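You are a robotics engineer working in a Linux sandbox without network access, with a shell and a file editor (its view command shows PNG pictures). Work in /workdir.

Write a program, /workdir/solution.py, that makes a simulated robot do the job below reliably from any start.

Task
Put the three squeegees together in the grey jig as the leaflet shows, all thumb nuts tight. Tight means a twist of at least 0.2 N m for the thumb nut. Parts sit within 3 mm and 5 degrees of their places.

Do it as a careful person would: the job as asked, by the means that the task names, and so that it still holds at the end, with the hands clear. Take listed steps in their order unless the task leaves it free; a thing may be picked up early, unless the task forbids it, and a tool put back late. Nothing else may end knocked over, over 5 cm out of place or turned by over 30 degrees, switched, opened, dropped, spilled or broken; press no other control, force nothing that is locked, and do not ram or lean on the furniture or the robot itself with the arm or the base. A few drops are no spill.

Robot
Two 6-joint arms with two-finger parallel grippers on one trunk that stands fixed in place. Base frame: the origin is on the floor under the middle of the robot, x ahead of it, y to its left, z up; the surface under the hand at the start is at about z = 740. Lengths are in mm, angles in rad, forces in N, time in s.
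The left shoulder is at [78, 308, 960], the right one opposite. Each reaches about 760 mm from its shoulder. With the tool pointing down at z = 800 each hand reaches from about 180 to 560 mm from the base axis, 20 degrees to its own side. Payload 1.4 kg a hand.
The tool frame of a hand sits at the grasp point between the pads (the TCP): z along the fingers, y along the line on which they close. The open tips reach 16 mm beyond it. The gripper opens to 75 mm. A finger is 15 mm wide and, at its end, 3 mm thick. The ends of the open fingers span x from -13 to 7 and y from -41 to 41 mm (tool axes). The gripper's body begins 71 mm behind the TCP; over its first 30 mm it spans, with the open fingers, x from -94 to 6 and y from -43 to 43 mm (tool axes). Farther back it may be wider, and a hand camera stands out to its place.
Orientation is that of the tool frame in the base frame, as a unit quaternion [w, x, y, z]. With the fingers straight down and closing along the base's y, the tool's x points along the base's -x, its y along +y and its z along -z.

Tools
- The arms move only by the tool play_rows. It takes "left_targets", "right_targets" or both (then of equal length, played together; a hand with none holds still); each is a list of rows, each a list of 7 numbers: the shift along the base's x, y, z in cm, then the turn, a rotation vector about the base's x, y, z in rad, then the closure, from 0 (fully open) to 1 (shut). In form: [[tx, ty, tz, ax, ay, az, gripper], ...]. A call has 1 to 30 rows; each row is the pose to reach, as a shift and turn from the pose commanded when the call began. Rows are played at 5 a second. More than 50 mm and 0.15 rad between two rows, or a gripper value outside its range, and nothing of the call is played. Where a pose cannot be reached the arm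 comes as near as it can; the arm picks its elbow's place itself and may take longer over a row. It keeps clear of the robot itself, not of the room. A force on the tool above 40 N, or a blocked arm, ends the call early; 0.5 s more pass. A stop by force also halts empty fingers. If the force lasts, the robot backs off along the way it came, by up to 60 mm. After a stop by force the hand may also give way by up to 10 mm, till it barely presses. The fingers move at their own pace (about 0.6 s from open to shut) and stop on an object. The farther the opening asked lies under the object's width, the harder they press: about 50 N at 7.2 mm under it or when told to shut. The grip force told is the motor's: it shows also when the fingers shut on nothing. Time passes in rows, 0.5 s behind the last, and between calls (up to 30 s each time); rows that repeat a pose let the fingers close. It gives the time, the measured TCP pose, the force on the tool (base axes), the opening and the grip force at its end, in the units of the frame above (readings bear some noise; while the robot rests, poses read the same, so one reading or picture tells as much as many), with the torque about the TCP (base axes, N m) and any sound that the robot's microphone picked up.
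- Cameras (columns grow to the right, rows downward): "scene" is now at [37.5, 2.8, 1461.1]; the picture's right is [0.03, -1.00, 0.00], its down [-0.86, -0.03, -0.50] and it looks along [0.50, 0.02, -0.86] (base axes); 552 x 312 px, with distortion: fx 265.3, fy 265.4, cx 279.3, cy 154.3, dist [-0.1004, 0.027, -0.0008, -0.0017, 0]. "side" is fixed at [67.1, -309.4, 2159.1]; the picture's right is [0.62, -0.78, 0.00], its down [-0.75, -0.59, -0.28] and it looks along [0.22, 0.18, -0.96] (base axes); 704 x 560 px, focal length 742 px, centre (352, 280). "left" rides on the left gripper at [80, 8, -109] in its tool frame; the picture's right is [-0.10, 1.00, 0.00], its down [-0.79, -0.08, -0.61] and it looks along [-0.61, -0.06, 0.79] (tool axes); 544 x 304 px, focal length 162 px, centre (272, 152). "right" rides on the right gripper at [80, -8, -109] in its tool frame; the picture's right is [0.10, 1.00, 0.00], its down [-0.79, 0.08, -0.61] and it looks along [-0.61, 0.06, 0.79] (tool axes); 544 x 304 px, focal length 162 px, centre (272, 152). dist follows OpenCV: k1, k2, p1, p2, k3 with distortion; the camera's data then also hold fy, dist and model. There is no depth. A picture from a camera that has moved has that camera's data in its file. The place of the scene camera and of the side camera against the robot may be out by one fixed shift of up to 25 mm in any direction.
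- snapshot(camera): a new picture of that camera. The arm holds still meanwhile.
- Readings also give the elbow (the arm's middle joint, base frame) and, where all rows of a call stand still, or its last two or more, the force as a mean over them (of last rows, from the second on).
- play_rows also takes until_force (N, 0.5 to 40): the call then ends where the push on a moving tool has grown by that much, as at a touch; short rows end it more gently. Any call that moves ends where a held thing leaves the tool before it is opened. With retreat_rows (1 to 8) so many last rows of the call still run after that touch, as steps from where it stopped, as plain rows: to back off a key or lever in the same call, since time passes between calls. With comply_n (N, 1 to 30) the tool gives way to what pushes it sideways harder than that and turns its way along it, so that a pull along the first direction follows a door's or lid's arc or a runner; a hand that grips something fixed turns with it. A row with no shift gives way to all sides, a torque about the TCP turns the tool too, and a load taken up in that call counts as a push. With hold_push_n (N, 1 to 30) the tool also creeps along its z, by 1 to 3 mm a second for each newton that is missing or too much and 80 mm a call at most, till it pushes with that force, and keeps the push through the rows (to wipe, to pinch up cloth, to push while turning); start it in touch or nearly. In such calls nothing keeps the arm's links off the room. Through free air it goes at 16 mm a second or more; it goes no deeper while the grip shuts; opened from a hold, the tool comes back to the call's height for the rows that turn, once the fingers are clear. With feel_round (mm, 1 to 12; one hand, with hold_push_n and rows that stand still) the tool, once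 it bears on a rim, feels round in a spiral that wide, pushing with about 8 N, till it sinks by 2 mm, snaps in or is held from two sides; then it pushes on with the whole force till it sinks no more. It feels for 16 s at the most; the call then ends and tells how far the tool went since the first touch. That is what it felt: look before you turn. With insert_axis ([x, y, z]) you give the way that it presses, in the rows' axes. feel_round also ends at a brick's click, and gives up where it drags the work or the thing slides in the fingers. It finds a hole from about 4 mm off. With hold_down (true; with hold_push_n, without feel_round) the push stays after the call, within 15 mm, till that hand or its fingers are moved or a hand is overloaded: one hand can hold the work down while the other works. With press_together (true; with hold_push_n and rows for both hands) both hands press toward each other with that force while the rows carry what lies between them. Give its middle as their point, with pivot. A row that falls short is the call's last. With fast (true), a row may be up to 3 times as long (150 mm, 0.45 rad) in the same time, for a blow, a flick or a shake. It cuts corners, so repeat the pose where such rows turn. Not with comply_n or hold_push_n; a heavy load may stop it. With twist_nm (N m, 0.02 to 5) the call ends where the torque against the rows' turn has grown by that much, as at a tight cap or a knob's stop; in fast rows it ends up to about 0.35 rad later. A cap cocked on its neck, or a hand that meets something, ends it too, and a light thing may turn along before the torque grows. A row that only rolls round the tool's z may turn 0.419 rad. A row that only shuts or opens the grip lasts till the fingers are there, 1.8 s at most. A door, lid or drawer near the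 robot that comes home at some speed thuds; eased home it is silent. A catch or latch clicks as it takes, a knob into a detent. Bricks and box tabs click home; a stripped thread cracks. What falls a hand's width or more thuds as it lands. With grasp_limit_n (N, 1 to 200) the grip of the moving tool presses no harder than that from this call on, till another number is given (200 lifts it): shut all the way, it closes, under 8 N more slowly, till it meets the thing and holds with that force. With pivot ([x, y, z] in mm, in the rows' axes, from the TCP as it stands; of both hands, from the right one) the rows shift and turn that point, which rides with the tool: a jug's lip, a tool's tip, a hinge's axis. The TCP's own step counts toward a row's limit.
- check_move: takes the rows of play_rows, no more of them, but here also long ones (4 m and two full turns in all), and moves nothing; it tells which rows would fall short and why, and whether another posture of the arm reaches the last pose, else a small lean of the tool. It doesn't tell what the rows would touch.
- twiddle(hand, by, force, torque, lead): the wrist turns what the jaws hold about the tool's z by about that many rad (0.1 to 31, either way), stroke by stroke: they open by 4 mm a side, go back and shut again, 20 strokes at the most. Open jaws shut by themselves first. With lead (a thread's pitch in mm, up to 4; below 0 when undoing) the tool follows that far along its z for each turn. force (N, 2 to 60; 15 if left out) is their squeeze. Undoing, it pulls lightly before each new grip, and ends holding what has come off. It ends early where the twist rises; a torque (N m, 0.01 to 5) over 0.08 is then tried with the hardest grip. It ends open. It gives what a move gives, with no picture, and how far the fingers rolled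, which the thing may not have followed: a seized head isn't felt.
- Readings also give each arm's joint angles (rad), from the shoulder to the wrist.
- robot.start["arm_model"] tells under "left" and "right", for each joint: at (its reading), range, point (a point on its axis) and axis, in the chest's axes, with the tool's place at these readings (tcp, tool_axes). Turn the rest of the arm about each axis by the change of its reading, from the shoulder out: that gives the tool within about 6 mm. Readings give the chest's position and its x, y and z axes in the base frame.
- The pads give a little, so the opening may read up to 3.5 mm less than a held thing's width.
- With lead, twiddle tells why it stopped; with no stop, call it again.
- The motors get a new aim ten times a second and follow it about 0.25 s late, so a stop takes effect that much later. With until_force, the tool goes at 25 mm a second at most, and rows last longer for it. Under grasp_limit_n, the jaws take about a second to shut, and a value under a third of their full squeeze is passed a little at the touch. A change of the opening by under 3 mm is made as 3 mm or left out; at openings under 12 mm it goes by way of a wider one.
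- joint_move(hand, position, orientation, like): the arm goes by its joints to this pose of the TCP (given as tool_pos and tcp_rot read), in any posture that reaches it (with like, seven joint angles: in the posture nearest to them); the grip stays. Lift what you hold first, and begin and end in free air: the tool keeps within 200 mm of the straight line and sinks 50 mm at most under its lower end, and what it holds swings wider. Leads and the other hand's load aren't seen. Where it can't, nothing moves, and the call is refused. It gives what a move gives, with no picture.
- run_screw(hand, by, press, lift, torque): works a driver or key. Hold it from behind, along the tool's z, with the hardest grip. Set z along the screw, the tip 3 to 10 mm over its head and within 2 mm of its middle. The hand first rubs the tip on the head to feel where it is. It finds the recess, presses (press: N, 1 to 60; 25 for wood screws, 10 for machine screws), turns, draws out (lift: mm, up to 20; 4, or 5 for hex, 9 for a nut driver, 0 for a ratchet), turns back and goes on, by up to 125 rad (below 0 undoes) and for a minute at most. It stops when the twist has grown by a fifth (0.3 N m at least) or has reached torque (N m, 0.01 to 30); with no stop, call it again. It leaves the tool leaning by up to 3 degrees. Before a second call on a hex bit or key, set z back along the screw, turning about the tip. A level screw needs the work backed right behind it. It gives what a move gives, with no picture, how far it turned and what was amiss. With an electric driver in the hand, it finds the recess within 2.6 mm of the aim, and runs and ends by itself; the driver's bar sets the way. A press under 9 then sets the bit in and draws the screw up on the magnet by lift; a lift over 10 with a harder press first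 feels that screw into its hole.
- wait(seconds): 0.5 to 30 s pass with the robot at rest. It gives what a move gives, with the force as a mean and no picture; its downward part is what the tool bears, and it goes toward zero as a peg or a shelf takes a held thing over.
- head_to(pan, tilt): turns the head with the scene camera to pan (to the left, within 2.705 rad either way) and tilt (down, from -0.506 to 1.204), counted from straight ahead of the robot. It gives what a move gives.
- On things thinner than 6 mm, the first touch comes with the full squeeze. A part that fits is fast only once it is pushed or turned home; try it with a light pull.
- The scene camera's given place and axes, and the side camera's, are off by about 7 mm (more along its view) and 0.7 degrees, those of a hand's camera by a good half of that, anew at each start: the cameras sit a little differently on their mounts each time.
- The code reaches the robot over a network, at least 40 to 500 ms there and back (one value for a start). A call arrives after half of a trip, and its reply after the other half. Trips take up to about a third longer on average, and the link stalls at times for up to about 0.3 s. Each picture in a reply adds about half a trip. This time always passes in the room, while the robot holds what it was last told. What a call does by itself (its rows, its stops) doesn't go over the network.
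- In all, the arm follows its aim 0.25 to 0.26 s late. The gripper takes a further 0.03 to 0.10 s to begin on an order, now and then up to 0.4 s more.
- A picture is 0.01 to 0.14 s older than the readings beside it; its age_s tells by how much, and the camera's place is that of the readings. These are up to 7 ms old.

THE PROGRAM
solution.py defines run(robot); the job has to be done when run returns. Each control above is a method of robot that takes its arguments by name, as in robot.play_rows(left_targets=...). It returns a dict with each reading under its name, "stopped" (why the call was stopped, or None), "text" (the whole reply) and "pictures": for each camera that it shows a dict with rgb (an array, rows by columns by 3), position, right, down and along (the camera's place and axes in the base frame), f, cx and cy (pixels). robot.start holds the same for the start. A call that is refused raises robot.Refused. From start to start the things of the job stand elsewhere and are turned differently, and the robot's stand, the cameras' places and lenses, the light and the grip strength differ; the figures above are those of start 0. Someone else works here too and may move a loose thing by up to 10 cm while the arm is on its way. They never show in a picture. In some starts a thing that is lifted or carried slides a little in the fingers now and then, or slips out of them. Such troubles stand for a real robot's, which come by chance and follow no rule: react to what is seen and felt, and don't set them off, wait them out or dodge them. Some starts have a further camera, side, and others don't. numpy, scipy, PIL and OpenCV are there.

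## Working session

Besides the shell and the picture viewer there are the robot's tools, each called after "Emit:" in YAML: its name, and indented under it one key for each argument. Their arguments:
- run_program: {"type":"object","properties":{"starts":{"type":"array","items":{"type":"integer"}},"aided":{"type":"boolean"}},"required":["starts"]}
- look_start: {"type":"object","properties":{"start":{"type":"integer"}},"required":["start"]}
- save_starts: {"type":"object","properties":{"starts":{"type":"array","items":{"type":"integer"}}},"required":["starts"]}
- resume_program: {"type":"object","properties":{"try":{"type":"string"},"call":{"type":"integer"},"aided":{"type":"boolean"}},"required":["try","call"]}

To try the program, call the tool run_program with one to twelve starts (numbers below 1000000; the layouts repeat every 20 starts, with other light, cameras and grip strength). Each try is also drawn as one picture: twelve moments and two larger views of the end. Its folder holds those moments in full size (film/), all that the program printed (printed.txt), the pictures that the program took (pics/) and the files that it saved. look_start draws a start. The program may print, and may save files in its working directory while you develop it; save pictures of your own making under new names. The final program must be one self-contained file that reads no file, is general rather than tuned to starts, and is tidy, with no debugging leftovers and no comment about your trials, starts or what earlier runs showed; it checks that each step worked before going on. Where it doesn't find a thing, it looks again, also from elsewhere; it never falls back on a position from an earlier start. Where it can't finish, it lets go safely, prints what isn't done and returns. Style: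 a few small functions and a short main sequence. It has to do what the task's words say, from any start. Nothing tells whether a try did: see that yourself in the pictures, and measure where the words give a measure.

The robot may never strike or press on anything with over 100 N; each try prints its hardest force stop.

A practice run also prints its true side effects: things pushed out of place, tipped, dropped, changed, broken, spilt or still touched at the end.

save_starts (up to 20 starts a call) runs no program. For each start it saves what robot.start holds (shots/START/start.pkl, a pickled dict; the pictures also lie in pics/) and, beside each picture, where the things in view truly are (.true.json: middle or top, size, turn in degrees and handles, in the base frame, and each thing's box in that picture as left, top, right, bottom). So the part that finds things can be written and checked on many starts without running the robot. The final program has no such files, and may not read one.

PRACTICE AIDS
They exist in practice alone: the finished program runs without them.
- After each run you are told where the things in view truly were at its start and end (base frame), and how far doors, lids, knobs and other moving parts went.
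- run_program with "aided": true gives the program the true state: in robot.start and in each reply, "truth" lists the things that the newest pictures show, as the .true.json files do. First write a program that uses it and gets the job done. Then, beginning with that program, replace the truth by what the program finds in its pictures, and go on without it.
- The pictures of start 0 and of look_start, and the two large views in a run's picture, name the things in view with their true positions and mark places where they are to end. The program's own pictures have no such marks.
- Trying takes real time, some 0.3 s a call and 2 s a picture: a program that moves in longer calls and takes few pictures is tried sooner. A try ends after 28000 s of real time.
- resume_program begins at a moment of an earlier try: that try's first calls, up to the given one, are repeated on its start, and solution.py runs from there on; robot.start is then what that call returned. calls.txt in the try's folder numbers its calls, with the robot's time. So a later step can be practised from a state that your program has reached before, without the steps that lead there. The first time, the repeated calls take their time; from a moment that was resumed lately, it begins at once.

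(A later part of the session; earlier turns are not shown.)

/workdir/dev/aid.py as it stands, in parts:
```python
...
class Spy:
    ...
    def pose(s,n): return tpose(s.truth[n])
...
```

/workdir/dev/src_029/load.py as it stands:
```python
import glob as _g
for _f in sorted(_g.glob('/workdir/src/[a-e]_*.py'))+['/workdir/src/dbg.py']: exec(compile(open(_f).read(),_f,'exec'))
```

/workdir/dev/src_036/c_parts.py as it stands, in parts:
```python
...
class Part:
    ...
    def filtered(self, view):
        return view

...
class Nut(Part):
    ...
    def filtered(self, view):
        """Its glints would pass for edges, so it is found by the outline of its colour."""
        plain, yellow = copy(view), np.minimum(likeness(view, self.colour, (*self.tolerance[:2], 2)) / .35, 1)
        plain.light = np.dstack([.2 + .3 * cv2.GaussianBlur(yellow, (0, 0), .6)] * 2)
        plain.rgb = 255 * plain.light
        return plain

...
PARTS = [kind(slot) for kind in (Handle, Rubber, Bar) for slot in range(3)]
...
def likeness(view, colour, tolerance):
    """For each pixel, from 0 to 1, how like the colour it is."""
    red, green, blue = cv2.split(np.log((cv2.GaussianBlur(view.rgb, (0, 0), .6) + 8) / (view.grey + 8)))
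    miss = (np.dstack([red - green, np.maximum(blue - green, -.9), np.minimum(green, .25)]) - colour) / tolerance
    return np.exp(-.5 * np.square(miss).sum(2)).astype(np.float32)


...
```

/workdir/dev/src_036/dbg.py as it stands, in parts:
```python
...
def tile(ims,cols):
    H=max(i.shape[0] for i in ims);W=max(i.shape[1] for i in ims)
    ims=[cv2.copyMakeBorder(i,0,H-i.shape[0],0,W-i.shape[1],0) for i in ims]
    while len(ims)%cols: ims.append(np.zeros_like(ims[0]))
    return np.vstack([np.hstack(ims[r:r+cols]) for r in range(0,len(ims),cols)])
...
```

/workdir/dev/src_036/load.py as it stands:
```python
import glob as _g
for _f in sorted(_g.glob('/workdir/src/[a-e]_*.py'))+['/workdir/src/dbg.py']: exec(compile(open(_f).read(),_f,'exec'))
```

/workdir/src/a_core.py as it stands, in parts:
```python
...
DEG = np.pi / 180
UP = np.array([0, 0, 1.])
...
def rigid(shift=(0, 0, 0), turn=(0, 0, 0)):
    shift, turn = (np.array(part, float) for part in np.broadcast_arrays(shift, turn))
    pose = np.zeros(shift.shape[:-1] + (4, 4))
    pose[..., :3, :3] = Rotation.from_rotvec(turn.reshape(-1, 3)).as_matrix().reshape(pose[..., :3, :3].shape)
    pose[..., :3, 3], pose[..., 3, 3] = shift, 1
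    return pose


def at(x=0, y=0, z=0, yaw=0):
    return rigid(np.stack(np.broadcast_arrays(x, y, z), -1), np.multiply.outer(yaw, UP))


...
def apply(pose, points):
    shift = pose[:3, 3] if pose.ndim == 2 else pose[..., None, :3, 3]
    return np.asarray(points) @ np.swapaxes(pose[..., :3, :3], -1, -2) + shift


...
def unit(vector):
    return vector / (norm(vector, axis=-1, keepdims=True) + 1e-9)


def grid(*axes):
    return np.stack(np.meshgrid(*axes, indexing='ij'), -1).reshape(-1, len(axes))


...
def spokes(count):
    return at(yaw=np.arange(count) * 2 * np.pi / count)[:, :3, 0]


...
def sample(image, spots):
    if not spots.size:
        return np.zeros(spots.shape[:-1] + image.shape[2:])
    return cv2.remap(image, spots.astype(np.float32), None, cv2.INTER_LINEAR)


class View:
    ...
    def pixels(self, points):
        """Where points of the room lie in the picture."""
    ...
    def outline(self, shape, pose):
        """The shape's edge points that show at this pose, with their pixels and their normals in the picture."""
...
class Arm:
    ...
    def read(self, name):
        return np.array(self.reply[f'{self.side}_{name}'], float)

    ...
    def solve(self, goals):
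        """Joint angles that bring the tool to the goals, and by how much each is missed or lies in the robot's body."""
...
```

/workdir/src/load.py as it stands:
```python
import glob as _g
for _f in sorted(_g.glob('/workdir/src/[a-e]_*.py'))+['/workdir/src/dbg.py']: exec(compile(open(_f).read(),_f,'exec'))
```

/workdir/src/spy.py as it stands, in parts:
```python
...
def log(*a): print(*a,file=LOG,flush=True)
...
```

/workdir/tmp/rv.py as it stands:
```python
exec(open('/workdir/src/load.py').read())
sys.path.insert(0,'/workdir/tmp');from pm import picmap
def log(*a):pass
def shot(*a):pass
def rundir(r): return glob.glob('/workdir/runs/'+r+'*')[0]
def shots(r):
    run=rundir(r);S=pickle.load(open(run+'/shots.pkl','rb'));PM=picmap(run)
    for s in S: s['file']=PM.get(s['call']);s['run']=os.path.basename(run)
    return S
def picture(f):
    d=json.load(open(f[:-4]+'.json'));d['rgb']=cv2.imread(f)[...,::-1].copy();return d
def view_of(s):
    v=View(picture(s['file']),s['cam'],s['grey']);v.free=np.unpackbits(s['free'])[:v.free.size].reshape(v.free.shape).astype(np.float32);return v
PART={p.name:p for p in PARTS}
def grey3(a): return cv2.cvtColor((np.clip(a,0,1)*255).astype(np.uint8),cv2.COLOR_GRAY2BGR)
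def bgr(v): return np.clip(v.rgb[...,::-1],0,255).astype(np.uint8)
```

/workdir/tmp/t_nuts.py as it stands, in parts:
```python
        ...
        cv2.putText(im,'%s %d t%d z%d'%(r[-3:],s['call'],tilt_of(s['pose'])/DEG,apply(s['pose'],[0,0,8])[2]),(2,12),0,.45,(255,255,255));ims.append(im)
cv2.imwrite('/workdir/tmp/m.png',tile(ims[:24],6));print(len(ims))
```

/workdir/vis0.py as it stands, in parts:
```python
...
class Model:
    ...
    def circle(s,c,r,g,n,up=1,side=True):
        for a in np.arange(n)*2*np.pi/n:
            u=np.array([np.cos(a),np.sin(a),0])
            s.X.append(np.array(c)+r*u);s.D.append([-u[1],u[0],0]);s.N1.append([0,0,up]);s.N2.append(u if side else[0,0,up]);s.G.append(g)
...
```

Emit:
run_program:
  starts: [202,204,208,209,211,218]

```text
start 202: the program ran to its end; ended at 129 s after 72 calls; force stops 0; side effects: none; picture: runs/038_start202/film.png
truly, at the start (base frame, mm): squeegee jig middle [400.0, 100.0, 752.0], turned -90.0 degrees; long squeegee handle middle [579.0, 451.0, 766.0], turned 95.0 degrees; orange squeegee rubber middle [533.0, -181.0, 760.0], turned -90.0 degrees; long clamp bar middle [330.0, -183.0, 759.0], turned -90.0 degrees; medium squeegee handle middle [463.0, 424.0, 766.0], turned -98.0 degrees; green squeegee rubber middle [465.0, -182.0, 760.0], turned -90.0 degrees; medium clamp bar middle [280.0, -183.0, 759.0], turned -90.0 degrees; short squeegee handle middle [372.0, 432.0, 766.0], turned 97.0 degrees; blue squeegee rubber middle [397.0, -182.0, 760.0], turned -90.0 degrees; short clamp bar middle [230.0, -184.0, 759.0], turned -90.0 degrees; thumb nut middle [473.0, 288.0, 757.0], turned -94.0 degrees; thumb nut middle [232.0, 328.0, 757.0], turned 39.0 degrees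; thumb nut middle [375.0, 348.0, 757.0], turned 149.0 degrees; thumb nut middle [363.0, 516.0, 757.0], turned -178.0 degrees; thumb nut middle [203.0, 273.0, 753.0], turned -84.0 degrees; thumb nut middle [301.0, 288.0, 757.0], turned -85.0 degrees
truly, at the end (base frame, mm): squeegee jig middle [400.0, 100.0, 752.0], turned -90.0 degrees; long squeegee handle middle [579.0, 451.0, 766.0], turned 95.0 degrees; orange squeegee rubber middle [533.0, -181.0, 760.0], turned -90.0 degrees; long clamp bar middle [330.0, -183.0, 759.0], turned -90.0 degrees; medium squeegee handle middle [463.0, 424.0, 766.0], turned -98.0 degrees; green squeegee rubber middle [465.0, -182.0, 760.0], turned -90.0 degrees; medium clamp bar middle [280.0, -183.0, 759.0], turned -90.0 degrees; short squeegee handle middle [372.0, 432.0, 766.0], turned 97.0 degrees; blue squeegee rubber middle [397.0, -182.0, 760.0], turned -90.0 degrees; short clamp bar middle [230.0, -184.0, 759.0], turned -90.0 degrees; thumb nut middle [473.0, 288.0, 757.0], turned -94.0 degrees; thumb nut middle [232.0, 328.0, 757.0], turned 39.0 degrees; thumb nut middle [375.0, 348.0, 757.0], turned 149.0 degrees; thumb nut middle [363.0, 516.0, 757.0], turned -178.0 degrees; thumb nut middle [203.0, 273.0, 753.0], turned -84.0 degrees; thumb nut middle [301.0, 288.0, 757.0], turned -85.0 degrees

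start 204: the program ran to its end; ended at 137 s after 78 calls; force stops 0; side effects: none; picture: runs/038_start204/film.png
truly, at the start (base frame, mm): squeegee jig middle [500.0, 100.0, 752.0], turned -90.0 degrees; long squeegee handle middle [635.0, 395.0, 766.0], turned -90.0 degrees; orange squeegee rubber middle [634.0, -226.0, 760.0], turned -88.0 degrees; long clamp bar middle [431.0, -233.0, 759.0], turned -88.0 degrees; medium squeegee handle middle [548.0, 395.0, 766.0], turned -90.0 degrees; green squeegee rubber middle [566.0, -228.0, 760.0], turned -88.0 degrees; medium clamp bar middle [381.0, -235.0, 759.0], turned -88.0 degrees; short squeegee handle middle [425.0, 374.0, 766.0], turned 95.0 degrees; blue squeegee rubber middle [498.0, -231.0, 760.0], turned -88.0 degrees; short clamp bar middle [331.0, -237.0, 759.0], turned -88.0 degrees; thumb nut middle [429.0, 504.0, 757.0], turned -34.0 degrees; thumb nut middle [556.0, 283.0, 757.0], turned 118.0 degrees; thumb nut middle [479.0, 530.0, 750.0], turned 40.0 degrees; thumb nut middle [416.0, 255.0, 753.0], turned -173.0 degrees; thumb nut middle [329.0, 274.0, 757.0], turned 90.0 degrees; thumb nut middle [377.0, 534.0, 753.0], turned -3.0 degrees
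truly, at the end (base frame, mm): squeegee jig middle [500.0, 100.0, 752.0], turned -90.0 degrees; long squeegee handle middle [635.0, 395.0, 766.0], turned -90.0 degrees; orange squeegee rubber middle [634.0, -226.0, 760.0], turned -88.0 degrees; long clamp bar middle [431.0, -233.0, 759.0], turned -88.0 degrees; medium squeegee handle middle [548.0, 395.0, 766.0], turned -90.0 degrees; green squeegee rubber middle [566.0, -228.0, 760.0], turned -88.0 degrees; medium clamp bar middle [381.0, -235.0, 759.0], turned -88.0 degrees; short squeegee handle middle [425.0, 374.0, 766.0], turned 95.0 degrees; blue squeegee rubber middle [498.0, -231.0, 760.0], turned -88.0 degrees; short clamp bar middle [331.0, -237.0, 759.0], turned -88.0 degrees; thumb nut middle [429.0, 504.0, 757.0], turned -34.0 degrees; thumb nut middle [556.0, 283.0, 757.0], turned 118.0 degrees; thumb nut middle [479.0, 530.0, 750.0], turned 40.0 degrees; thumb nut middle [416.0, 255.0, 753.0], turned -173.0 degrees; thumb nut middle [329.0, 274.0, 757.0], turned 90.0 degrees; thumb nut middle [377.0, 534.0, 753.0], turned -3.0 degrees

start 208: the program ran to its end; ended at 141 s after 77 calls; force stops 0; side effects: none; picture: runs/038_start208/film.png
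truly, at the start (base frame, mm): squeegee jig middle [450.0, -50.0, 752.0], turned -90.0 degrees; long squeegee handle middle [584.0, 249.0, 766.0], turned -90.0 degrees; orange squeegee rubber middle [598.0, -363.0, 760.0], turned -91.0 degrees; long clamp bar middle [395.0, -361.0, 759.0], turned -91.0 degrees; medium squeegee handle middle [494.0, 355.0, 766.0], turned 99.0 degrees; green squeegee rubber middle [530.0, -363.0, 760.0], turned -91.0 degrees; medium clamp bar middle [345.0, -361.0, 759.0], turned -91.0 degrees; short squeegee handle middle [410.0, 248.0, 766.0], turned -90.0 degrees; blue squeegee rubber middle [462.0, -362.0, 760.0], turned -91.0 degrees; short clamp bar middle [295.0, -361.0, 759.0], turned -91.0 degrees; thumb nut middle [290.0, 113.0, 750.0], turned -122.0 degrees; thumb nut middle [314.0, 380.0, 752.0], turned -32.0 degrees; thumb nut middle [292.0, 323.0, 757.0], turned -83.0 degrees; thumb nut middle [499.0, 140.0, 757.0], turned -19.0 degrees; thumb nut middle [301.0, 261.0, 757.0], turned 105.0 degrees; thumb nut middle [339.0, 184.0, 757.0], turned -57.0 degrees
truly, at the end (base frame, mm): squeegee jig middle [450.0, -50.0, 752.0], turned -90.0 degrees; long squeegee handle middle [584.0, 249.0, 766.0], turned -90.0 degrees; orange squeegee rubber middle [598.0, -363.0, 760.0], turned -91.0 degrees; long clamp bar middle [395.0, -361.0, 759.0], turned -91.0 degrees; medium squeegee handle middle [494.0, 355.0, 766.0], turned 99.0 degrees; green squeegee rubber middle [530.0, -363.0, 760.0], turned -91.0 degrees; medium clamp bar middle [345.0, -361.0, 759.0], turned -91.0 degrees; short squeegee handle middle [410.0, 248.0, 766.0], turned -90.0 degrees; blue squeegee rubber middle [462.0, -362.0, 760.0], turned -91.0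 degrees; short clamp bar middle [295.0, -361.0, 759.0], turned -91.0 degrees; thumb nut middle [290.0, 113.0, 750.0], turned -122.0 degrees; thumb nut middle [314.0, 380.0, 752.0], turned -32.0 degrees; thumb nut middle [292.0, 323.0, 757.0], turned -83.0 degrees; thumb nut middle [499.0, 140.0, 757.0], turned -19.0 degrees; thumb nut middle [301.0, 261.0, 757.0], turned 105.0 degrees; thumb nut middle [339.0, 184.0, 757.0], turned -57.0 degrees

start 209: the program ran to its end; ended at 129 s after 79 calls; force stops 0; side effects: none; picture: runs/038_start209/film.png
truly, at the start (base frame, mm): squeegee jig middle [400.0, 0.0, 752.0], turned -90.0 degrees; long squeegee handle middle [548.0, 328.0, 766.0], turned -87.0 degrees; orange squeegee rubber middle [544.0, -301.0, 760.0], turned -90.0 degrees; long clamp bar middle [341.0, -301.0, 759.0], turned -90.0 degrees; medium squeegee handle middle [448.0, 299.0, 766.0], turned -87.0 degrees; green squeegee rubber middle [476.0, -301.0, 760.0], turned -90.0 degrees; medium clamp bar middle [291.0, -301.0, 759.0], turned -90.0 degrees; short squeegee handle middle [361.0, 294.0, 766.0], turned -87.0 degrees; blue squeegee rubber middle [408.0, -301.0, 760.0], turned -90.0 degrees; short clamp bar middle [241.0, -301.0, 759.0], turned -90.0 degrees; thumb nut middle [308.0, 209.0, 757.0], turned -73.0 degrees; thumb nut middle [209.0, 402.0, 751.0], turned -26.0 degrees; thumb nut middle [407.0, 432.0, 750.0], turned 36.0 degrees; thumb nut middle [389.0, 209.0, 757.0], turned -154.0 degrees; thumb nut middle [209.0, 330.0, 753.0], turned -86.0 degrees; thumb nut middle [221.0, 216.0, 752.0], turned -24.0 degrees
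truly, at the end (base frame, mm): squeegee jig middle [400.0, 0.0, 752.0], turned -90.0 degrees; long squeegee handle middle [548.0, 328.0, 766.0], turned -87.0 degrees; orange squeegee rubber middle [544.0, -301.0, 760.0], turned -90.0 degrees; long clamp bar middle [341.0, -301.0, 759.0], turned -90.0 degrees; medium squeegee handle middle [448.0, 299.0, 766.0], turned -87.0 degrees; green squeegee rubber middle [476.0, -301.0, 760.0], turned -90.0 degrees; medium clamp bar middle [291.0, -301.0, 759.0], turned -90.0 degrees; short squeegee handle middle [361.0, 294.0, 766.0], turned -87.0 degrees; blue squeegee rubber middle [408.0, -301.0, 760.0], turned -90.0 degrees; short clamp bar middle [241.0, -301.0, 759.0], turned -90.0 degrees; thumb nut middle [308.0, 209.0, 757.0], turned -73.0 degrees; thumb nut middle [209.0, 402.0, 751.0], turned -26.0 degrees; thumb nut middle [407.0, 432.0, 750.0], turned 36.0 degrees; thumb nut middle [389.0, 209.0, 757.0], turned -154.0 degrees; thumb nut middle [209.0, 330.0, 753.0], turned -86.0 degrees; thumb nut middle [221.0, 216.0, 752.0], turned -24.0 degrees

start 211: the program ran to its end; ended at 140 s after 77 calls; force stops 0; side effects: none; picture: runs/038_start211/film.png
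truly, at the start (base frame, mm): squeegee jig middle [500.0, 100.0, 752.0], turned -90.0 degrees; long squeegee handle middle [671.0, 477.0, 766.0], turned 100.0 degrees; orange squeegee rubber middle [639.0, -196.0, 760.0], turned -90.0 degrees; long clamp bar middle [436.0, -195.0, 759.0], turned -90.0 degrees; medium squeegee handle middle [539.0, 405.0, 766.0], turned -92.0 degrees; green squeegee rubber middle [571.0, -196.0, 760.0], turned -90.0 degrees; medium clamp bar middle [386.0, -194.0, 759.0], turned -90.0 degrees; short squeegee handle middle [367.0, 392.0, 766.0], turned -106.0 degrees; blue squeegee rubber middle [503.0, -195.0, 760.0], turned -90.0 degrees; short clamp bar middle [336.0, -194.0, 759.0], turned -90.0 degrees; thumb nut middle [448.0, 260.0, 748.0], turned 17.0 degrees; thumb nut middle [371.0, 520.0, 757.0], turned 94.0 degrees; thumb nut middle [512.0, 267.0, 753.0], turned 177.0 degrees; thumb nut middle [438.0, 518.0, 757.0], turned -96.0 degrees; thumb nut middle [331.0, 289.0, 757.0], turned 62.0 degrees; thumb nut middle [607.0, 319.0, 757.0], turned -91.0 degrees
truly, at the end (base frame, mm): squeegee jig middle [500.0, 100.0, 752.0], turned -90.0 degrees; long squeegee handle middle [671.0, 477.0, 766.0], turned 100.0 degrees; orange squeegee rubber middle [639.0, -196.0, 760.0], turned -90.0 degrees; long clamp bar middle [436.0, -195.0, 759.0], turned -90.0 degrees; medium squeegee handle middle [539.0, 405.0, 766.0], turned -92.0 degrees; green squeegee rubber middle [571.0, -196.0, 760.0], turned -90.0 degrees; medium clamp bar middle [386.0, -194.0, 759.0], turned -90.0 degrees; short squeegee handle middle [367.0, 392.0, 766.0], turned -106.0 degrees; blue squeegee rubber middle [503.0, -195.0, 760.0], turned -90.0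 degrees; short clamp bar middle [336.0, -194.0, 759.0], turned -90.0 degrees; thumb nut middle [448.0, 260.0, 748.0], turned 17.0 degrees; thumb nut middle [371.0, 520.0, 757.0], turned 94.0 degrees; thumb nut middle [512.0, 267.0, 753.0], turned 177.0 degrees; thumb nut middle [438.0, 518.0, 757.0], turned -96.0 degrees; thumb nut middle [331.0, 289.0, 757.0], turned 62.0 degrees; thumb nut middle [607.0, 319.0, 757.0], turned -91.0 degrees

start 218: the program ran to its end; ended at 120 s after 76 calls; force stops 0; side effects: none; picture: runs/038_start218/film.png
truly, at the start (base frame, mm): squeegee jig middle [450.0, -50.0, 752.0], turned -90.0 degrees; long squeegee handle middle [639.0, 297.0, 763.0], turned 93.0 degrees; orange squeegee rubber middle [584.0, -338.0, 760.0], turned -93.0 degrees; long clamp bar middle [382.0, -327.0, 759.0], turned -93.0 degrees; medium squeegee handle middle [498.0, 245.0, 766.0], turned -90.0 degrees; green squeegee rubber middle [516.0, -334.0, 760.0], turned -93.0 degrees; medium clamp bar middle [332.0, -324.0, 759.0], turned -93.0 degrees; short squeegee handle middle [411.0, 245.0, 766.0], turned -90.0 degrees; blue squeegee rubber middle [448.0, -331.0, 760.0], turned -93.0 degrees; short clamp bar middle [282.0, -322.0, 759.0], turned -93.0 degrees; thumb nut middle [477.0, 356.0, 757.0], turned -171.0 degrees; thumb nut middle [430.0, 328.0, 757.0], turned 71.0 degrees; thumb nut middle [266.0, 202.0, 752.0], turned 149.0 degrees; thumb nut middle [376.0, 361.0, 757.0], turned -8.0 degrees; thumb nut middle [297.0, 315.0, 757.0], turned -172.0 degrees; thumb nut middle [314.0, 390.0, 753.0], turned 180.0 degrees
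truly, at the end (base frame, mm): squeegee jig middle [450.0, -50.0, 752.0], turned -90.0 degrees; long squeegee handle middle [639.0, 297.0, 763.0], turned 93.0 degrees; orange squeegee rubber middle [584.0, -338.0, 760.0], turned -93.0 degrees; long clamp bar middle [382.0, -327.0, 759.0], turned -93.0 degrees; medium squeegee handle middle [498.0, 245.0, 766.0], turned -90.0 degrees; green squeegee rubber middle [516.0, -334.0, 760.0], turned -93.0 degrees; medium clamp bar middle [332.0, -324.0, 759.0], turned -93.0 degrees; short squeegee handle middle [411.0, 245.0, 766.0], turned -90.0 degrees; blue squeegee rubber middle [448.0, -331.0, 760.0], turned -93.0 degrees; short clamp bar middle [282.0, -322.0, 759.0], turned -93.0 degrees; thumb nut middle [477.0, 356.0, 757.0], turned -171.0 degrees; thumb nut middle [430.0, 328.0, 757.0], turned 71.0 degrees; thumb nut middle [266.0, 202.0, 752.0], turned 149.0 degrees; thumb nut middle [376.0, 361.0, 757.0], turned -8.0 degrees; thumb nut middle [297.0, 315.0, 757.0], turned -172.0 degrees; thumb nut middle [314.0, 390.0, 753.0], turned 180.0 degrees
```

```bash
cd /workdir && cat > tmp/nut2.py <<'E'
exec(open('/workdir/tmp/rv.py').read())
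nut=PARTS[-1]
def sets():
    for d in sorted(glob.glob('/workdir/runs/038*')):
        S=shots(os.path.basename(d))
        for k in range(6):
            G=[s for s in S if s['tag']=='nut%d'%k]
            if len(G)==3: yield d[-3:]+'/%d'%k,G[0]['pose'][:3,3]+8*UP,[view_of(s) for s in G]
def facing(view,place):
    z=unit(view.pose[:3,3]-place);x=unit(np.cross(z,view.pose[:3,1]))
    return rigid(place,Rotation.from_matrix(np.transpose([x,np.cross(z,x),z])).as_rotvec())
E
cat > tmp/t_n1.py <<'E'
exec(open('/workdir/tmp/nut2.py').read())
ims=[];st=np.arange(-30,30.1,.5)
for name,place,V in sets():
    row=[]
    for v in V[::2]:
        px=v.pixels(apply(facing(v,place),grid(st,st,[0]).reshape(len(st),len(st),3)))
        row.append(np.hstack([sample(bgr(v),px),grey3(sample(nut.filtered(v).light[...,0],px)/.3-2/3)]))
    im=np.vstack(row);cv2.putText(im,name,(2,12),0,.4,(255,255,255));ims.append(im)
cv2.imwrite('/workdir/tmp/m.png',tile(ims,6));print(len(ims))
E
python3 tmp/t_n1.py; grep -h TROUBLE runs/038*/log.txt
```

```text
35
```

View /workdir/tmp/m.png

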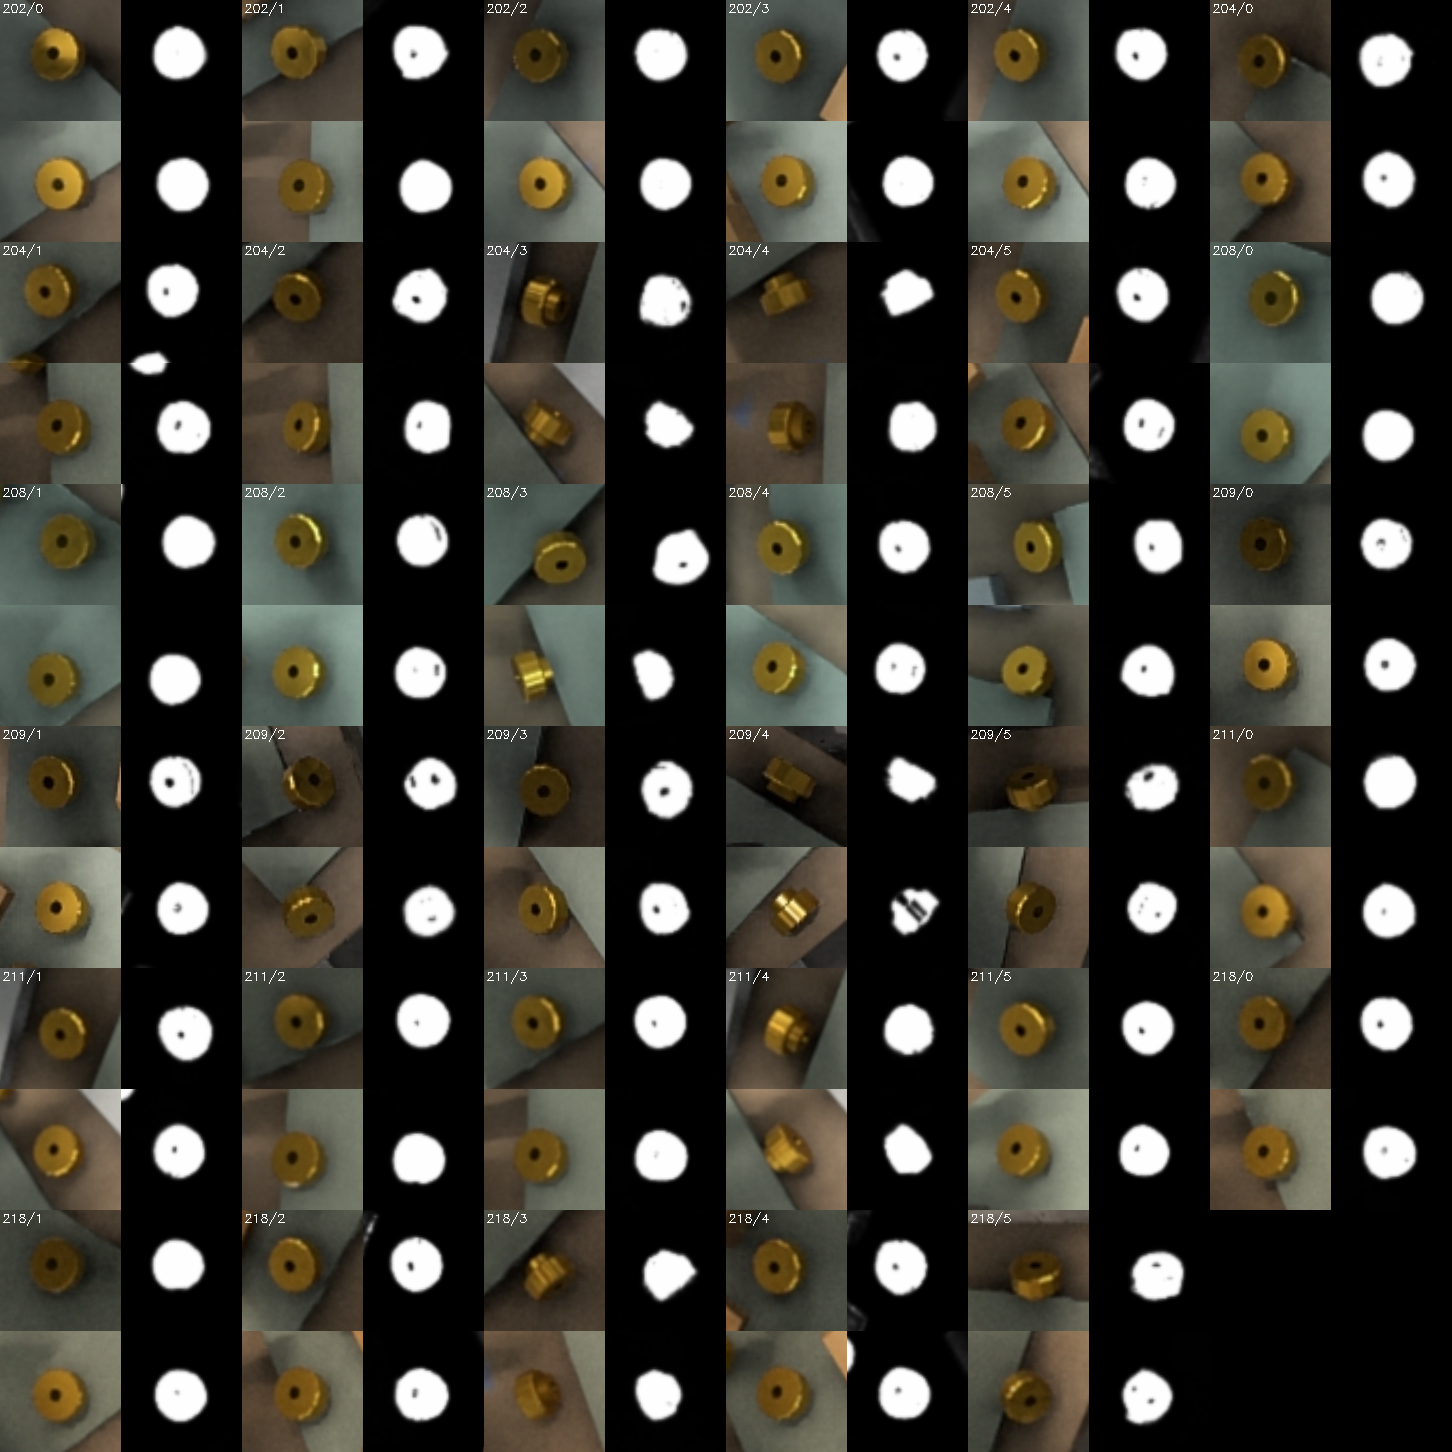

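```bash
cd /workdir && cat > tmp/t_n2.py <<'E'
exec(open('/workdir/tmp/nut2.py').read())
W=float(sys.argv[1]) if len(sys.argv)>1 else 3
STEPS=np.arange(-32,32.1,.5)
RING=spokes(24)
HUB,HEAD=(np.concatenate([RING*r+UP*(z-8) for r,z in p]) for p in (((7.5,0),(7.5,6.5)),((12.3,6.3),(12.3,15),(11.3,16))))
def stencil(turn):
    layers=np.zeros((2,65,65),np.uint8)
    for layer,points in ((0,HUB),(0,HEAD),(1,3*RING+8*UP*np.sign(turn[2,2]))):
        cv2.fillConvexPoly(layers[layer],cv2.convexHull(np.int32(16*(32+2*(points@turn.T)[:,1::-1]))),255,cv2.LINE_AA,4)
    return np.float32(layers/255).transpose(1,2,0)
def maps(view,frame):
    px=view.pixels(apply(frame,grid(STEPS,STEPS,[0]).reshape(len(STEPS),len(STEPS),3)))
    yellow=sample(np.minimum(likeness(view,nut.colour,(.13,.2,2))/.45,1),px)
    yellow=cv2.morphologyEx(yellow,cv2.MORPH_CLOSE,np.ones((11,11)))
    dark=cv2.morphologyEx(np.log(sample(view.rgb[...,0],px)+10),cv2.MORPH_BLACKHAT,np.ones((15,15)))
    return np.dstack([yellow-.5,W*(np.minimum(dark,.7)-.25)*yellow]).astype(np.float32)
yaw,tilt=np.r_[[(0,0)],grid(np.arange(0,360,10),np.arange(10,181,10))].T*DEG
TURNS=at(yaw=yaw)@rigid(turn=np.outer(tilt,[0,1,0]))
def estimate(V,place):
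    for turns in (TURNS[::37],TURNS):
        total,rays=0,[]
        for v in V:
            frame=facing(v,place);m=maps(v,frame)
            best=[cv2.minMaxLoc(cv2.matchTemplate(m,stencil(frame[:3,:3].T@t[:3,:3]),cv2.TM_CCORR))[1::2] for t in turns]
            total=total+np.array([b[0] for b in best])/4
            rays.append(unit(apply(frame,[[*(np.array(b[1][::-1])/2-16),0] for b in best])-v.pose[:3,3]))
        k=total.argmax();across=[np.eye(3)-np.outer(r[k],r[k]) for r in rays]
        place=np.linalg.solve(sum(across),sum(a@v.pose[:3,3] for a,v in zip(across,V)))
    return rigid(place)@turns[k]@at(z=-8),total
ims=[];t0=time.time()
for name,place,V in sets():
    pose,total=estimate(V[::2],place);k=total.argmax();ax=TURNS[:,:3,2];far=ax@ax[k]<np.cos(35*DEG)
    c=apply(pose,[0,0,8]);row=[]
    for v in V:
        R=22;q=np.round(v.pixels(c)).astype(int);im=cv2.resize(cv2.copyMakeBorder(bgr(v),R,R,R,R,0)[q[1]:q[1]+2*R,q[0]:q[0]+2*R],None,fx=3,fy=3,interpolation=cv2.INTER_CUBIC)
        im=cv2.convertScaleAbs(im,alpha=1.5)
        for p in v.outline(nut.shape,pose)[1]: cv2.circle(im,tuple(np.round((p-q+R+.5)*3).astype(int)),0,(255,0,0),-1)
        row.append(im)
    txt='%s t%d h%d z%.0f s%d m%d up%d'%(name,round(tilt[k]/DEG),round(yaw[k]/DEG),c[2],total[k],total[k]-total[far].max(),total[k]-total[0]);print(txt,end=' | ')
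    if tilt[k]>15*DEG: im=np.hstack(row);cv2.putText(im,txt,(2,12),0,.45,(255,255,255));ims.append(im)
print(time.time()-t0);cv2.imwrite('/workdir/tmp/m.png',tile(ims,3))
E
python3 tmp/t_n2.py 3
```

```text
202/0 t10 h0 z759 s515 m26 up5 | 202/1 t0 h0 z759 s514 m29 up0 | 202/2 t0 h0 z759 s490 m27 up0 | 202/3 t10 h10 z758 s473 m28 up2 | 202/4 t10 h10 z761 s462 m32 up5 | 204/0 t10 h20 z759 s526 m29 up4 | 204/1 t10 h350 z762 s489 m35 up1 | 204/2 t10 h100 z756 s492 m26 up12 | 204/3 t90 h280 z756 s363 m22 up92 | 204/4 t90 h90 z758 s340 m32 up90 | 204/5 t10 h40 z760 s486 m38 up1 | 208/0 t0 h0 z759 s495 m27 up0 | 208/1 t0 h0 z760 s481 m25 up0 | 208/2 t10 h320 z760 s474 m32 up5 | 208/3 t60 h90 z754 s420 m29 up106 | 208/4 t10 h350 z760 s463 m36 up3 | 208/5 t10 h270 z751 s529 m33 up12 | 209/0 t0 h0 z758 s503 m27 up0 | 209/1 t10 h340 z759 s487 m28 up1 | 209/2 t50 h180 z754 s466 m22 up83 | 209/3 t10 h100 z755 s516 m29 up13 | 209/4 t90 h180 z757 s273 m44 up143 | 209/5 t50 h190 z753 s439 m31 up86 | 211/0 t10 h40 z759 s506 m21 up2 | 211/1 t0 h0 z753 s544 m27 up0 | 211/2 t10 h20 z762 s483 m26 up3 | 211/3 t10 h10 z763 s459 m22 up5 | 211/4 t100 h270 z756 s372 m18 up74 | 211/5 t10 h10 z760 s481 m29 up3 | 218/0 t10 h270 z761 s501 m27 up3 | 218/1 t10 h260 z760 s476 m22 up3 | 218/2 t10 h330 z761 s499 m33 up1 | 218/3 t90 h90 z759 s340 m20 up87 | 218/4 t10 h10 z762 s482 m28 up2 | 218/5 t50 h170 z753 s485 m20 up79 | 80.29063558578491
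```

View /workdir/tmp/m.png

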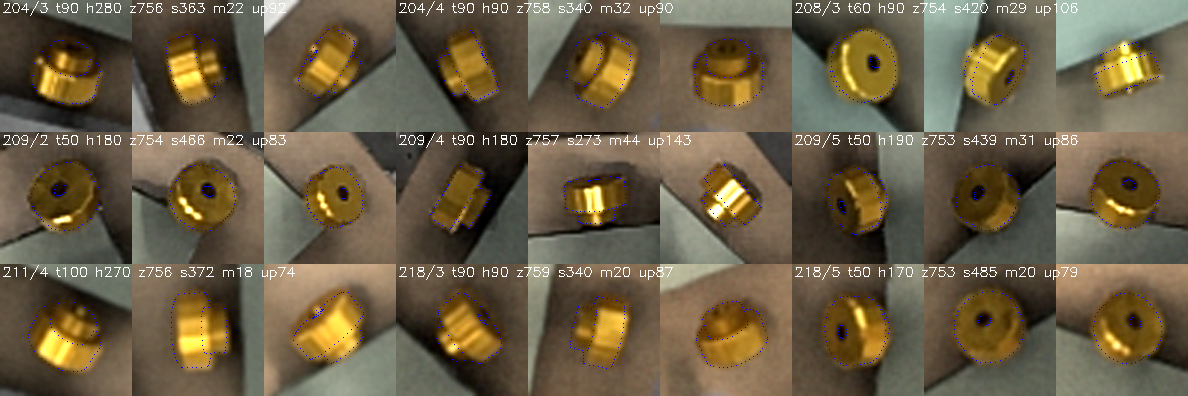

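```bash
cd /workdir && cat > tmp/t_n3.py <<'E'
src=open('/workdir/tmp/t_n2.py').read().split('ims=[];t0')[0];sys_argv=None
import sys;sys.argv=sys.argv[:1];exec(src)
yaw,tilt=np.r_[[(0,0)],grid(np.arange(0,360,20),(6,12,18))].T*DEG
TURNS=at(yaw=yaw)@rigid(turn=np.outer(tilt,[0,1,0]))
D=[(n,p,V[::2]) for n,p,V in sets() if n not in '204/3 204/4 208/3 209/2 209/4 209/5 211/4 218/3 218/5']
lean='204/2 208/5 209/3'
for hb,r,W in ((6.3,12.3,3),(5,12.3,3),(4,12.3,3),(5,12.7,3),(5,12.3,6),(4,12.7,6),(3,12.3,3)):
    HUB,HEAD=(np.concatenate([RING*r+UP*(z-8) for r,z in p]) for p in (((7.5,0),(7.5,6.5)),((r,hb),(r,15),(r-1,16))))
    U=[];L=[];Z=[]
    for n,p,V in D:
        pose,t=estimate(V,p);k=t.argmax()
        if n in lean: L.append('%d(t%d)'%(t[k]-t[0],round(tilt[k]/DEG)))
        else: U.append(t[k]-t[0]);Z.append(pose[2,3])
    print(hb,r,W,'up mean %.1f max %.1f'%(np.mean(U),max(U)),L,'z %.1f'%np.median(Z))
E
python3 tmp/t_n3.py
```

```text
6.3 12.3 3 up mean 2.9 max 5.5 ['13(t12)', '13(t12)', '15(t12)'] z 751.9
5 12.3 3 up mean 2.9 max 6.5 ['16(t18)', '14(t12)', '21(t18)'] z 752.3
4 12.3 3 up mean 3.0 max 7.6 ['19(t18)', '12(t12)', '23(t18)'] z 752.5
5 12.7 3 up mean 6.7 max 12.5 ['21(t18)', '16(t18)', '24(t18)'] z 752.6
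5 12.3 6 up mean 2.4 max 6.0 ['19(t12)', '17(t12)', '23(t18)'] z 752.1
4 12.7 6 up mean 4.1 max 8.3 ['23(t18)', '17(t18)', '27(t18)'] z 752.3
3 12.3 3 up mean 4.1 max 10.6 ['19(t18)', '9(t12)', '25(t18)'] z 752.7
```

```bash
cd /workdir && for d in runs/036*; do echo -n "${d: -3} felt: "; grep -h '  felt' $d/log.txt | awk '{printf "%s ",$2}'; echo -n " downs per nut: "; awk '/^==/{if(n)printf "%d ",n;n=0;nut=($0~/place.*nut/)} /^  down/{if(nut)n++} END{print ""}' $d/log.txt; echo -n "    others: "; awk '/^==/{if(n)printf "%d ",n;n=0;nut=($0~/place.*nut/)} /^  down/{if(!nut)n++} END{printf " pressed: "}' $d/log.txt; grep -h 'pressed' $d/log.txt | awk '{printf "%s ",$2}'; echo; done; grep -h 'seated' runs/036*/log.txt | awk '{k=$4; if($0~/nut/){k="nut"}; match($0,/\[.*\]/); s=substr($0,RSTART+1); split(s,a," "); z[k]=z[k]" "a[3]} END{for(k in z)print k,z[k]}'
```

```text
200 felt: 17.8 18.5 15.2 15.5 16.4 9.9  downs per nut: 4 1 5 1 2 1 
    others: 1 1 1 1 1 1 1 1 1  pressed: -1.5 0.9 -0.5 
201 felt:  downs per nut: 
    others: 1 2 1 1 2 1  pressed: 0.1 5.6 
202 felt: 14.0 13.7 12.1  downs per nut: 1 2 1 
    others: 1 1 1 1 1 1 1 1 2  pressed: 0.5 2.3 3.6 
203 felt: 15.5 14.6 15.0 15.2  downs per nut: 1 2 5 1 
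    others: 1 1 1 1 2 1 1 2 1  pressed: -1.3 -0.9 3.2 0.5 
204 felt: 14.3 13.0 15.3  downs per nut: 1 5 2 
    others: 1 1 1 2 1 1 1 1 1 1  pressed: -1.8 -0.9 2.5 
205 felt:  downs per nut: 
    others: 1 1 1  pressed: 
206 felt: 14.2 14.3  downs per nut: 2 1 
    others: 1 1 1 1 2 1 1 1 1  pressed: 1.0 1.0 
207 felt: 18.2 14.1 11.4 10.8 12.8 10.9  downs per nut: 1 6 4 1 1 1 
    others: 1 1 1 1 2 1 2 1 1  pressed: -1.4 -1.2 2.3 
208 felt: 18.3 13.9 14.6 13.0  downs per nut: 1 2 1 
    others: 1 1 1 1 1 1 1 1 3  pressed: 0.8 -0.0 1.1 
209 felt:  downs per nut: 
    others: 1 2 2 1 1 1 1 1 1  pressed: 0.8 0.3 2.5 
210 felt:  downs per nut: 
    others: 1 1 1 1 1  pressed: -1.5 -1.0 
211 felt:  downs per nut: 
    others: 1 1  pressed: 
nut  4.7 0.9 5.7 -0.1 5.5 0.9 6.0 0.9 6.8 0.8 5.0 3.7 4.3 1.0 4.8 -0.5 5.0 0.4 6.1 0.6 5.6 0.7 6.2 1.1 5.6 0.7 4.1 -0.2 5.8 -0.4 6.4 0.1 4.5 0.1 5.7 4.1 -0.6 4.9 -0.5 4.6 -0.1 6.4 -0.5 6.0 0.9 6.3 1.9 5.2 1.0 5.6 0.3 7.3 0.2
rubber  4.0 1.5 7.7 1.0 4.3 3.4 4.1 2.4 1.9 4.0 2.1 2.2 2.6 2.0 2.2 5.3 0.7 2.5 3.5 2.9 3.0 3.1 1.2 2.4 3.6 4.1 4.5 3.6 3.2
handle  0.5 0.2 0.3 0.3 -0.7 0.4 0.5 -1.1 -0.1 0.3 0.0 -0.4 0.3 -0.6 2.2 1.4 0.6 0.4 -0.7 0.4 -0.7 -0.4 0.6 0.2 -1.0 0.6 0.3 -0.0 0.0 -0.4 0.4 0.2 -0.7 0.5 0.1 -0.3
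bar  -1.0 -1.3 1.9 -0.5 -0.4 -0.2 -1.2 1.2 0.1 -1.7 -1.7 -0.1 -1.8 -1.4 0.5 -1.4 -2.5 -0.1 -1.0 -0.8 20.6 -1.1 -0.1 2.9
```

```bash
cd /workdir && grep -H 'seated.*bar.* 20.6' runs/036*/log.txt; sed -n '/place long bar/,/CHECK/p' runs/036_start208/log.txt | grep -v 'drag\|spotted\|pick\|~.*jig' | tail -24 | cut -c1-150; grep -B8 'long handle does not sit' runs/036_start204/log.txt | cut -c1-150;  grep -B12 'does not show' runs/036_start207/log.txt | grep -v 'jig\|settled'| cut -c1-150
```

```text
runs/036_start208/log.txt:   ~446 seated long bar 0.59 [0.2 -0.7 20.6 | 0.0 -4.8 0.7] 
   ~425 hold long bar 0.83 [-0.8 0.1 -0.4 | 0.0 -1.7 0.2] 
   ~425 seat  0.92 [-0.0 0.3 -0.2 | -0.0 0.0 0.0] 
   ~427 hold long bar 0.76 [4.5 0.2 -2.5 | -0.0 0.3 0.3] 
   ~427 seat  0.96 [-0.0 0.3 -0.2 | -0.0 0.0 0.0] 
   settled 3 [0.43 0.37 0.25]
  lowered [-0.6 -0.7 9.7 | 0.0 -0.1 0.1] [-0.4 -1.1 -0.8] True
   ~433 hold long bar 0.83 [0.0 0.0 -0.2 | -0.0 0.4 0.1] 
   ~433 seat  0.96 [-0.0 0.3 -0.2 | -0.0 0.0 0.0] 
  down 3.6 18.1 [-3.5 0.1 18.0 | -0.1 0.1 0.2]
   settled 1 [ 0.53 -0.39  0.55]
  lowered [0.0 -0.3 12.8 | -0.2 0.1 0.2] [-0.9 -0.8 -0.9] True
   ~438 hold long bar 0.83 [-0.0 0.0 -0.0 | -0.0 0.4 0.1] 
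   ~438 seat  0.98 [-0.0 0.3 -0.2 | 0.0 0.0 0.0] 
  down 2.17 18.6 [-1.5 -1.3 18.5 | -0.2 0.1 -0.1]
   settled 2 [ 0.92  0.64 -0.49]
  lowered [0.5 1.2 -0.4 | 0.3 0.1 -0.1] [ 1.   1.6 -0.8] False
   ~443 hold long bar 0.78 [-1.2 -0.1 -0.0 | 0.0 -0.9 -0.0] 
   ~443 seat  0.96 [-0.0 0.2 -0.2 | 0.0 0.0 -0.0] 
  down 1.25 6.3 [0.2 1.0 4.8 | 0.4 -1.1 -0.1]
   ~446 seat  0.17 [-1.4 0.5 0.1 | 0.0 -0.0 -0.2] 
   ~446 seated long bar 0.59 [0.2 -0.7 20.6 | 0.0 -4.8 0.7] 
  lowered [0.3 0.7 4.1 | 0.2 0.2 -0.2] [-3.7 -0.5  5.7] False
  pressed 1.1
CHECKPOINT 452
  lowered [-0.5 -0.0 1.4 | 0.2 0.3 0.1] [-0.7  0.3 -0.7] True
   ~237 hold long handle 0.93 [-1.4 -0.0 -0.5 | -0.5 -0.2 0.4] 
   ~237 jig  0.67 [-0.0 -0.2 0.4 | -0.2 0.2 -0.1] 
   ~237 seat  0.0 [-0.0 0.0 0.0 | -0.0 -0.0 -0.0] 
  down 0.84 0.9 [-0.6 0.1 0.4 | 0.1 -0.4 0.4]
   ~240 jig  0.73 [0.0 0.3 0.3 | 0.1 -0.3 0.2] 
   ~240 seat  0.88 [-0.2 -0.0 0.0 | 0.0 -0.0 0.2] 
   ~240 seated long handle 0.83 [0.3 0.0 2.2 | 0.1 -1.6 0.0] 
TROUBLE the long handle does not sit in its place
  spotted (434.0 222.0 749.0 y0.0 t0.0 0.0) 0.67
   ~934 examine medium squeegee's right nut 0.87 [-4.1 -0.8 3.5 | 0.6 4.4 -60.6] (429.9 221.2 752.5 y-60.7 t-1.6 3.9)
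 plan left (427.9 221.3 772.5 y-0.7 t-0.0 -0.0) (371.3 -28.7 796.0 y10.7 t-0.0 -0.1) 0.02
   ~936 pick medium squeegee's right nut 0.75 [3.2 -2.0 -5.6 | -0.0 0.1 0.0] 
   ~940 pick medium squeegee's right nut 0.75 [-1.4 -0.2 2.1 | -0.1 -0.2 0.0] 
   ~942 pick medium squeegee's right nut 0.73 [1.3 0.7 0.5 | -0.1 -0.2 -0.0] 
  lowered [-1.0 -0.1 -0.1 | -0.1 0.3 0.1] [ 1.3 -0.2 -0.3] False
  gripped -0.1 24.4 [1.4 -0.1 1.2 | 0.1 -0.1 0.0]
   ~947 hold medium squeegee's right nut 0.0 [1.1 0.1 0.0 | -0.0 -0.0 -0.0] 
  lowered [-0.2 0.0 -0.2 | 0.0 0.1 -0.1] [-0.5  0.7  0.3] False
TROUBLE the medium squeegee's right nut does not show in the fingers
```

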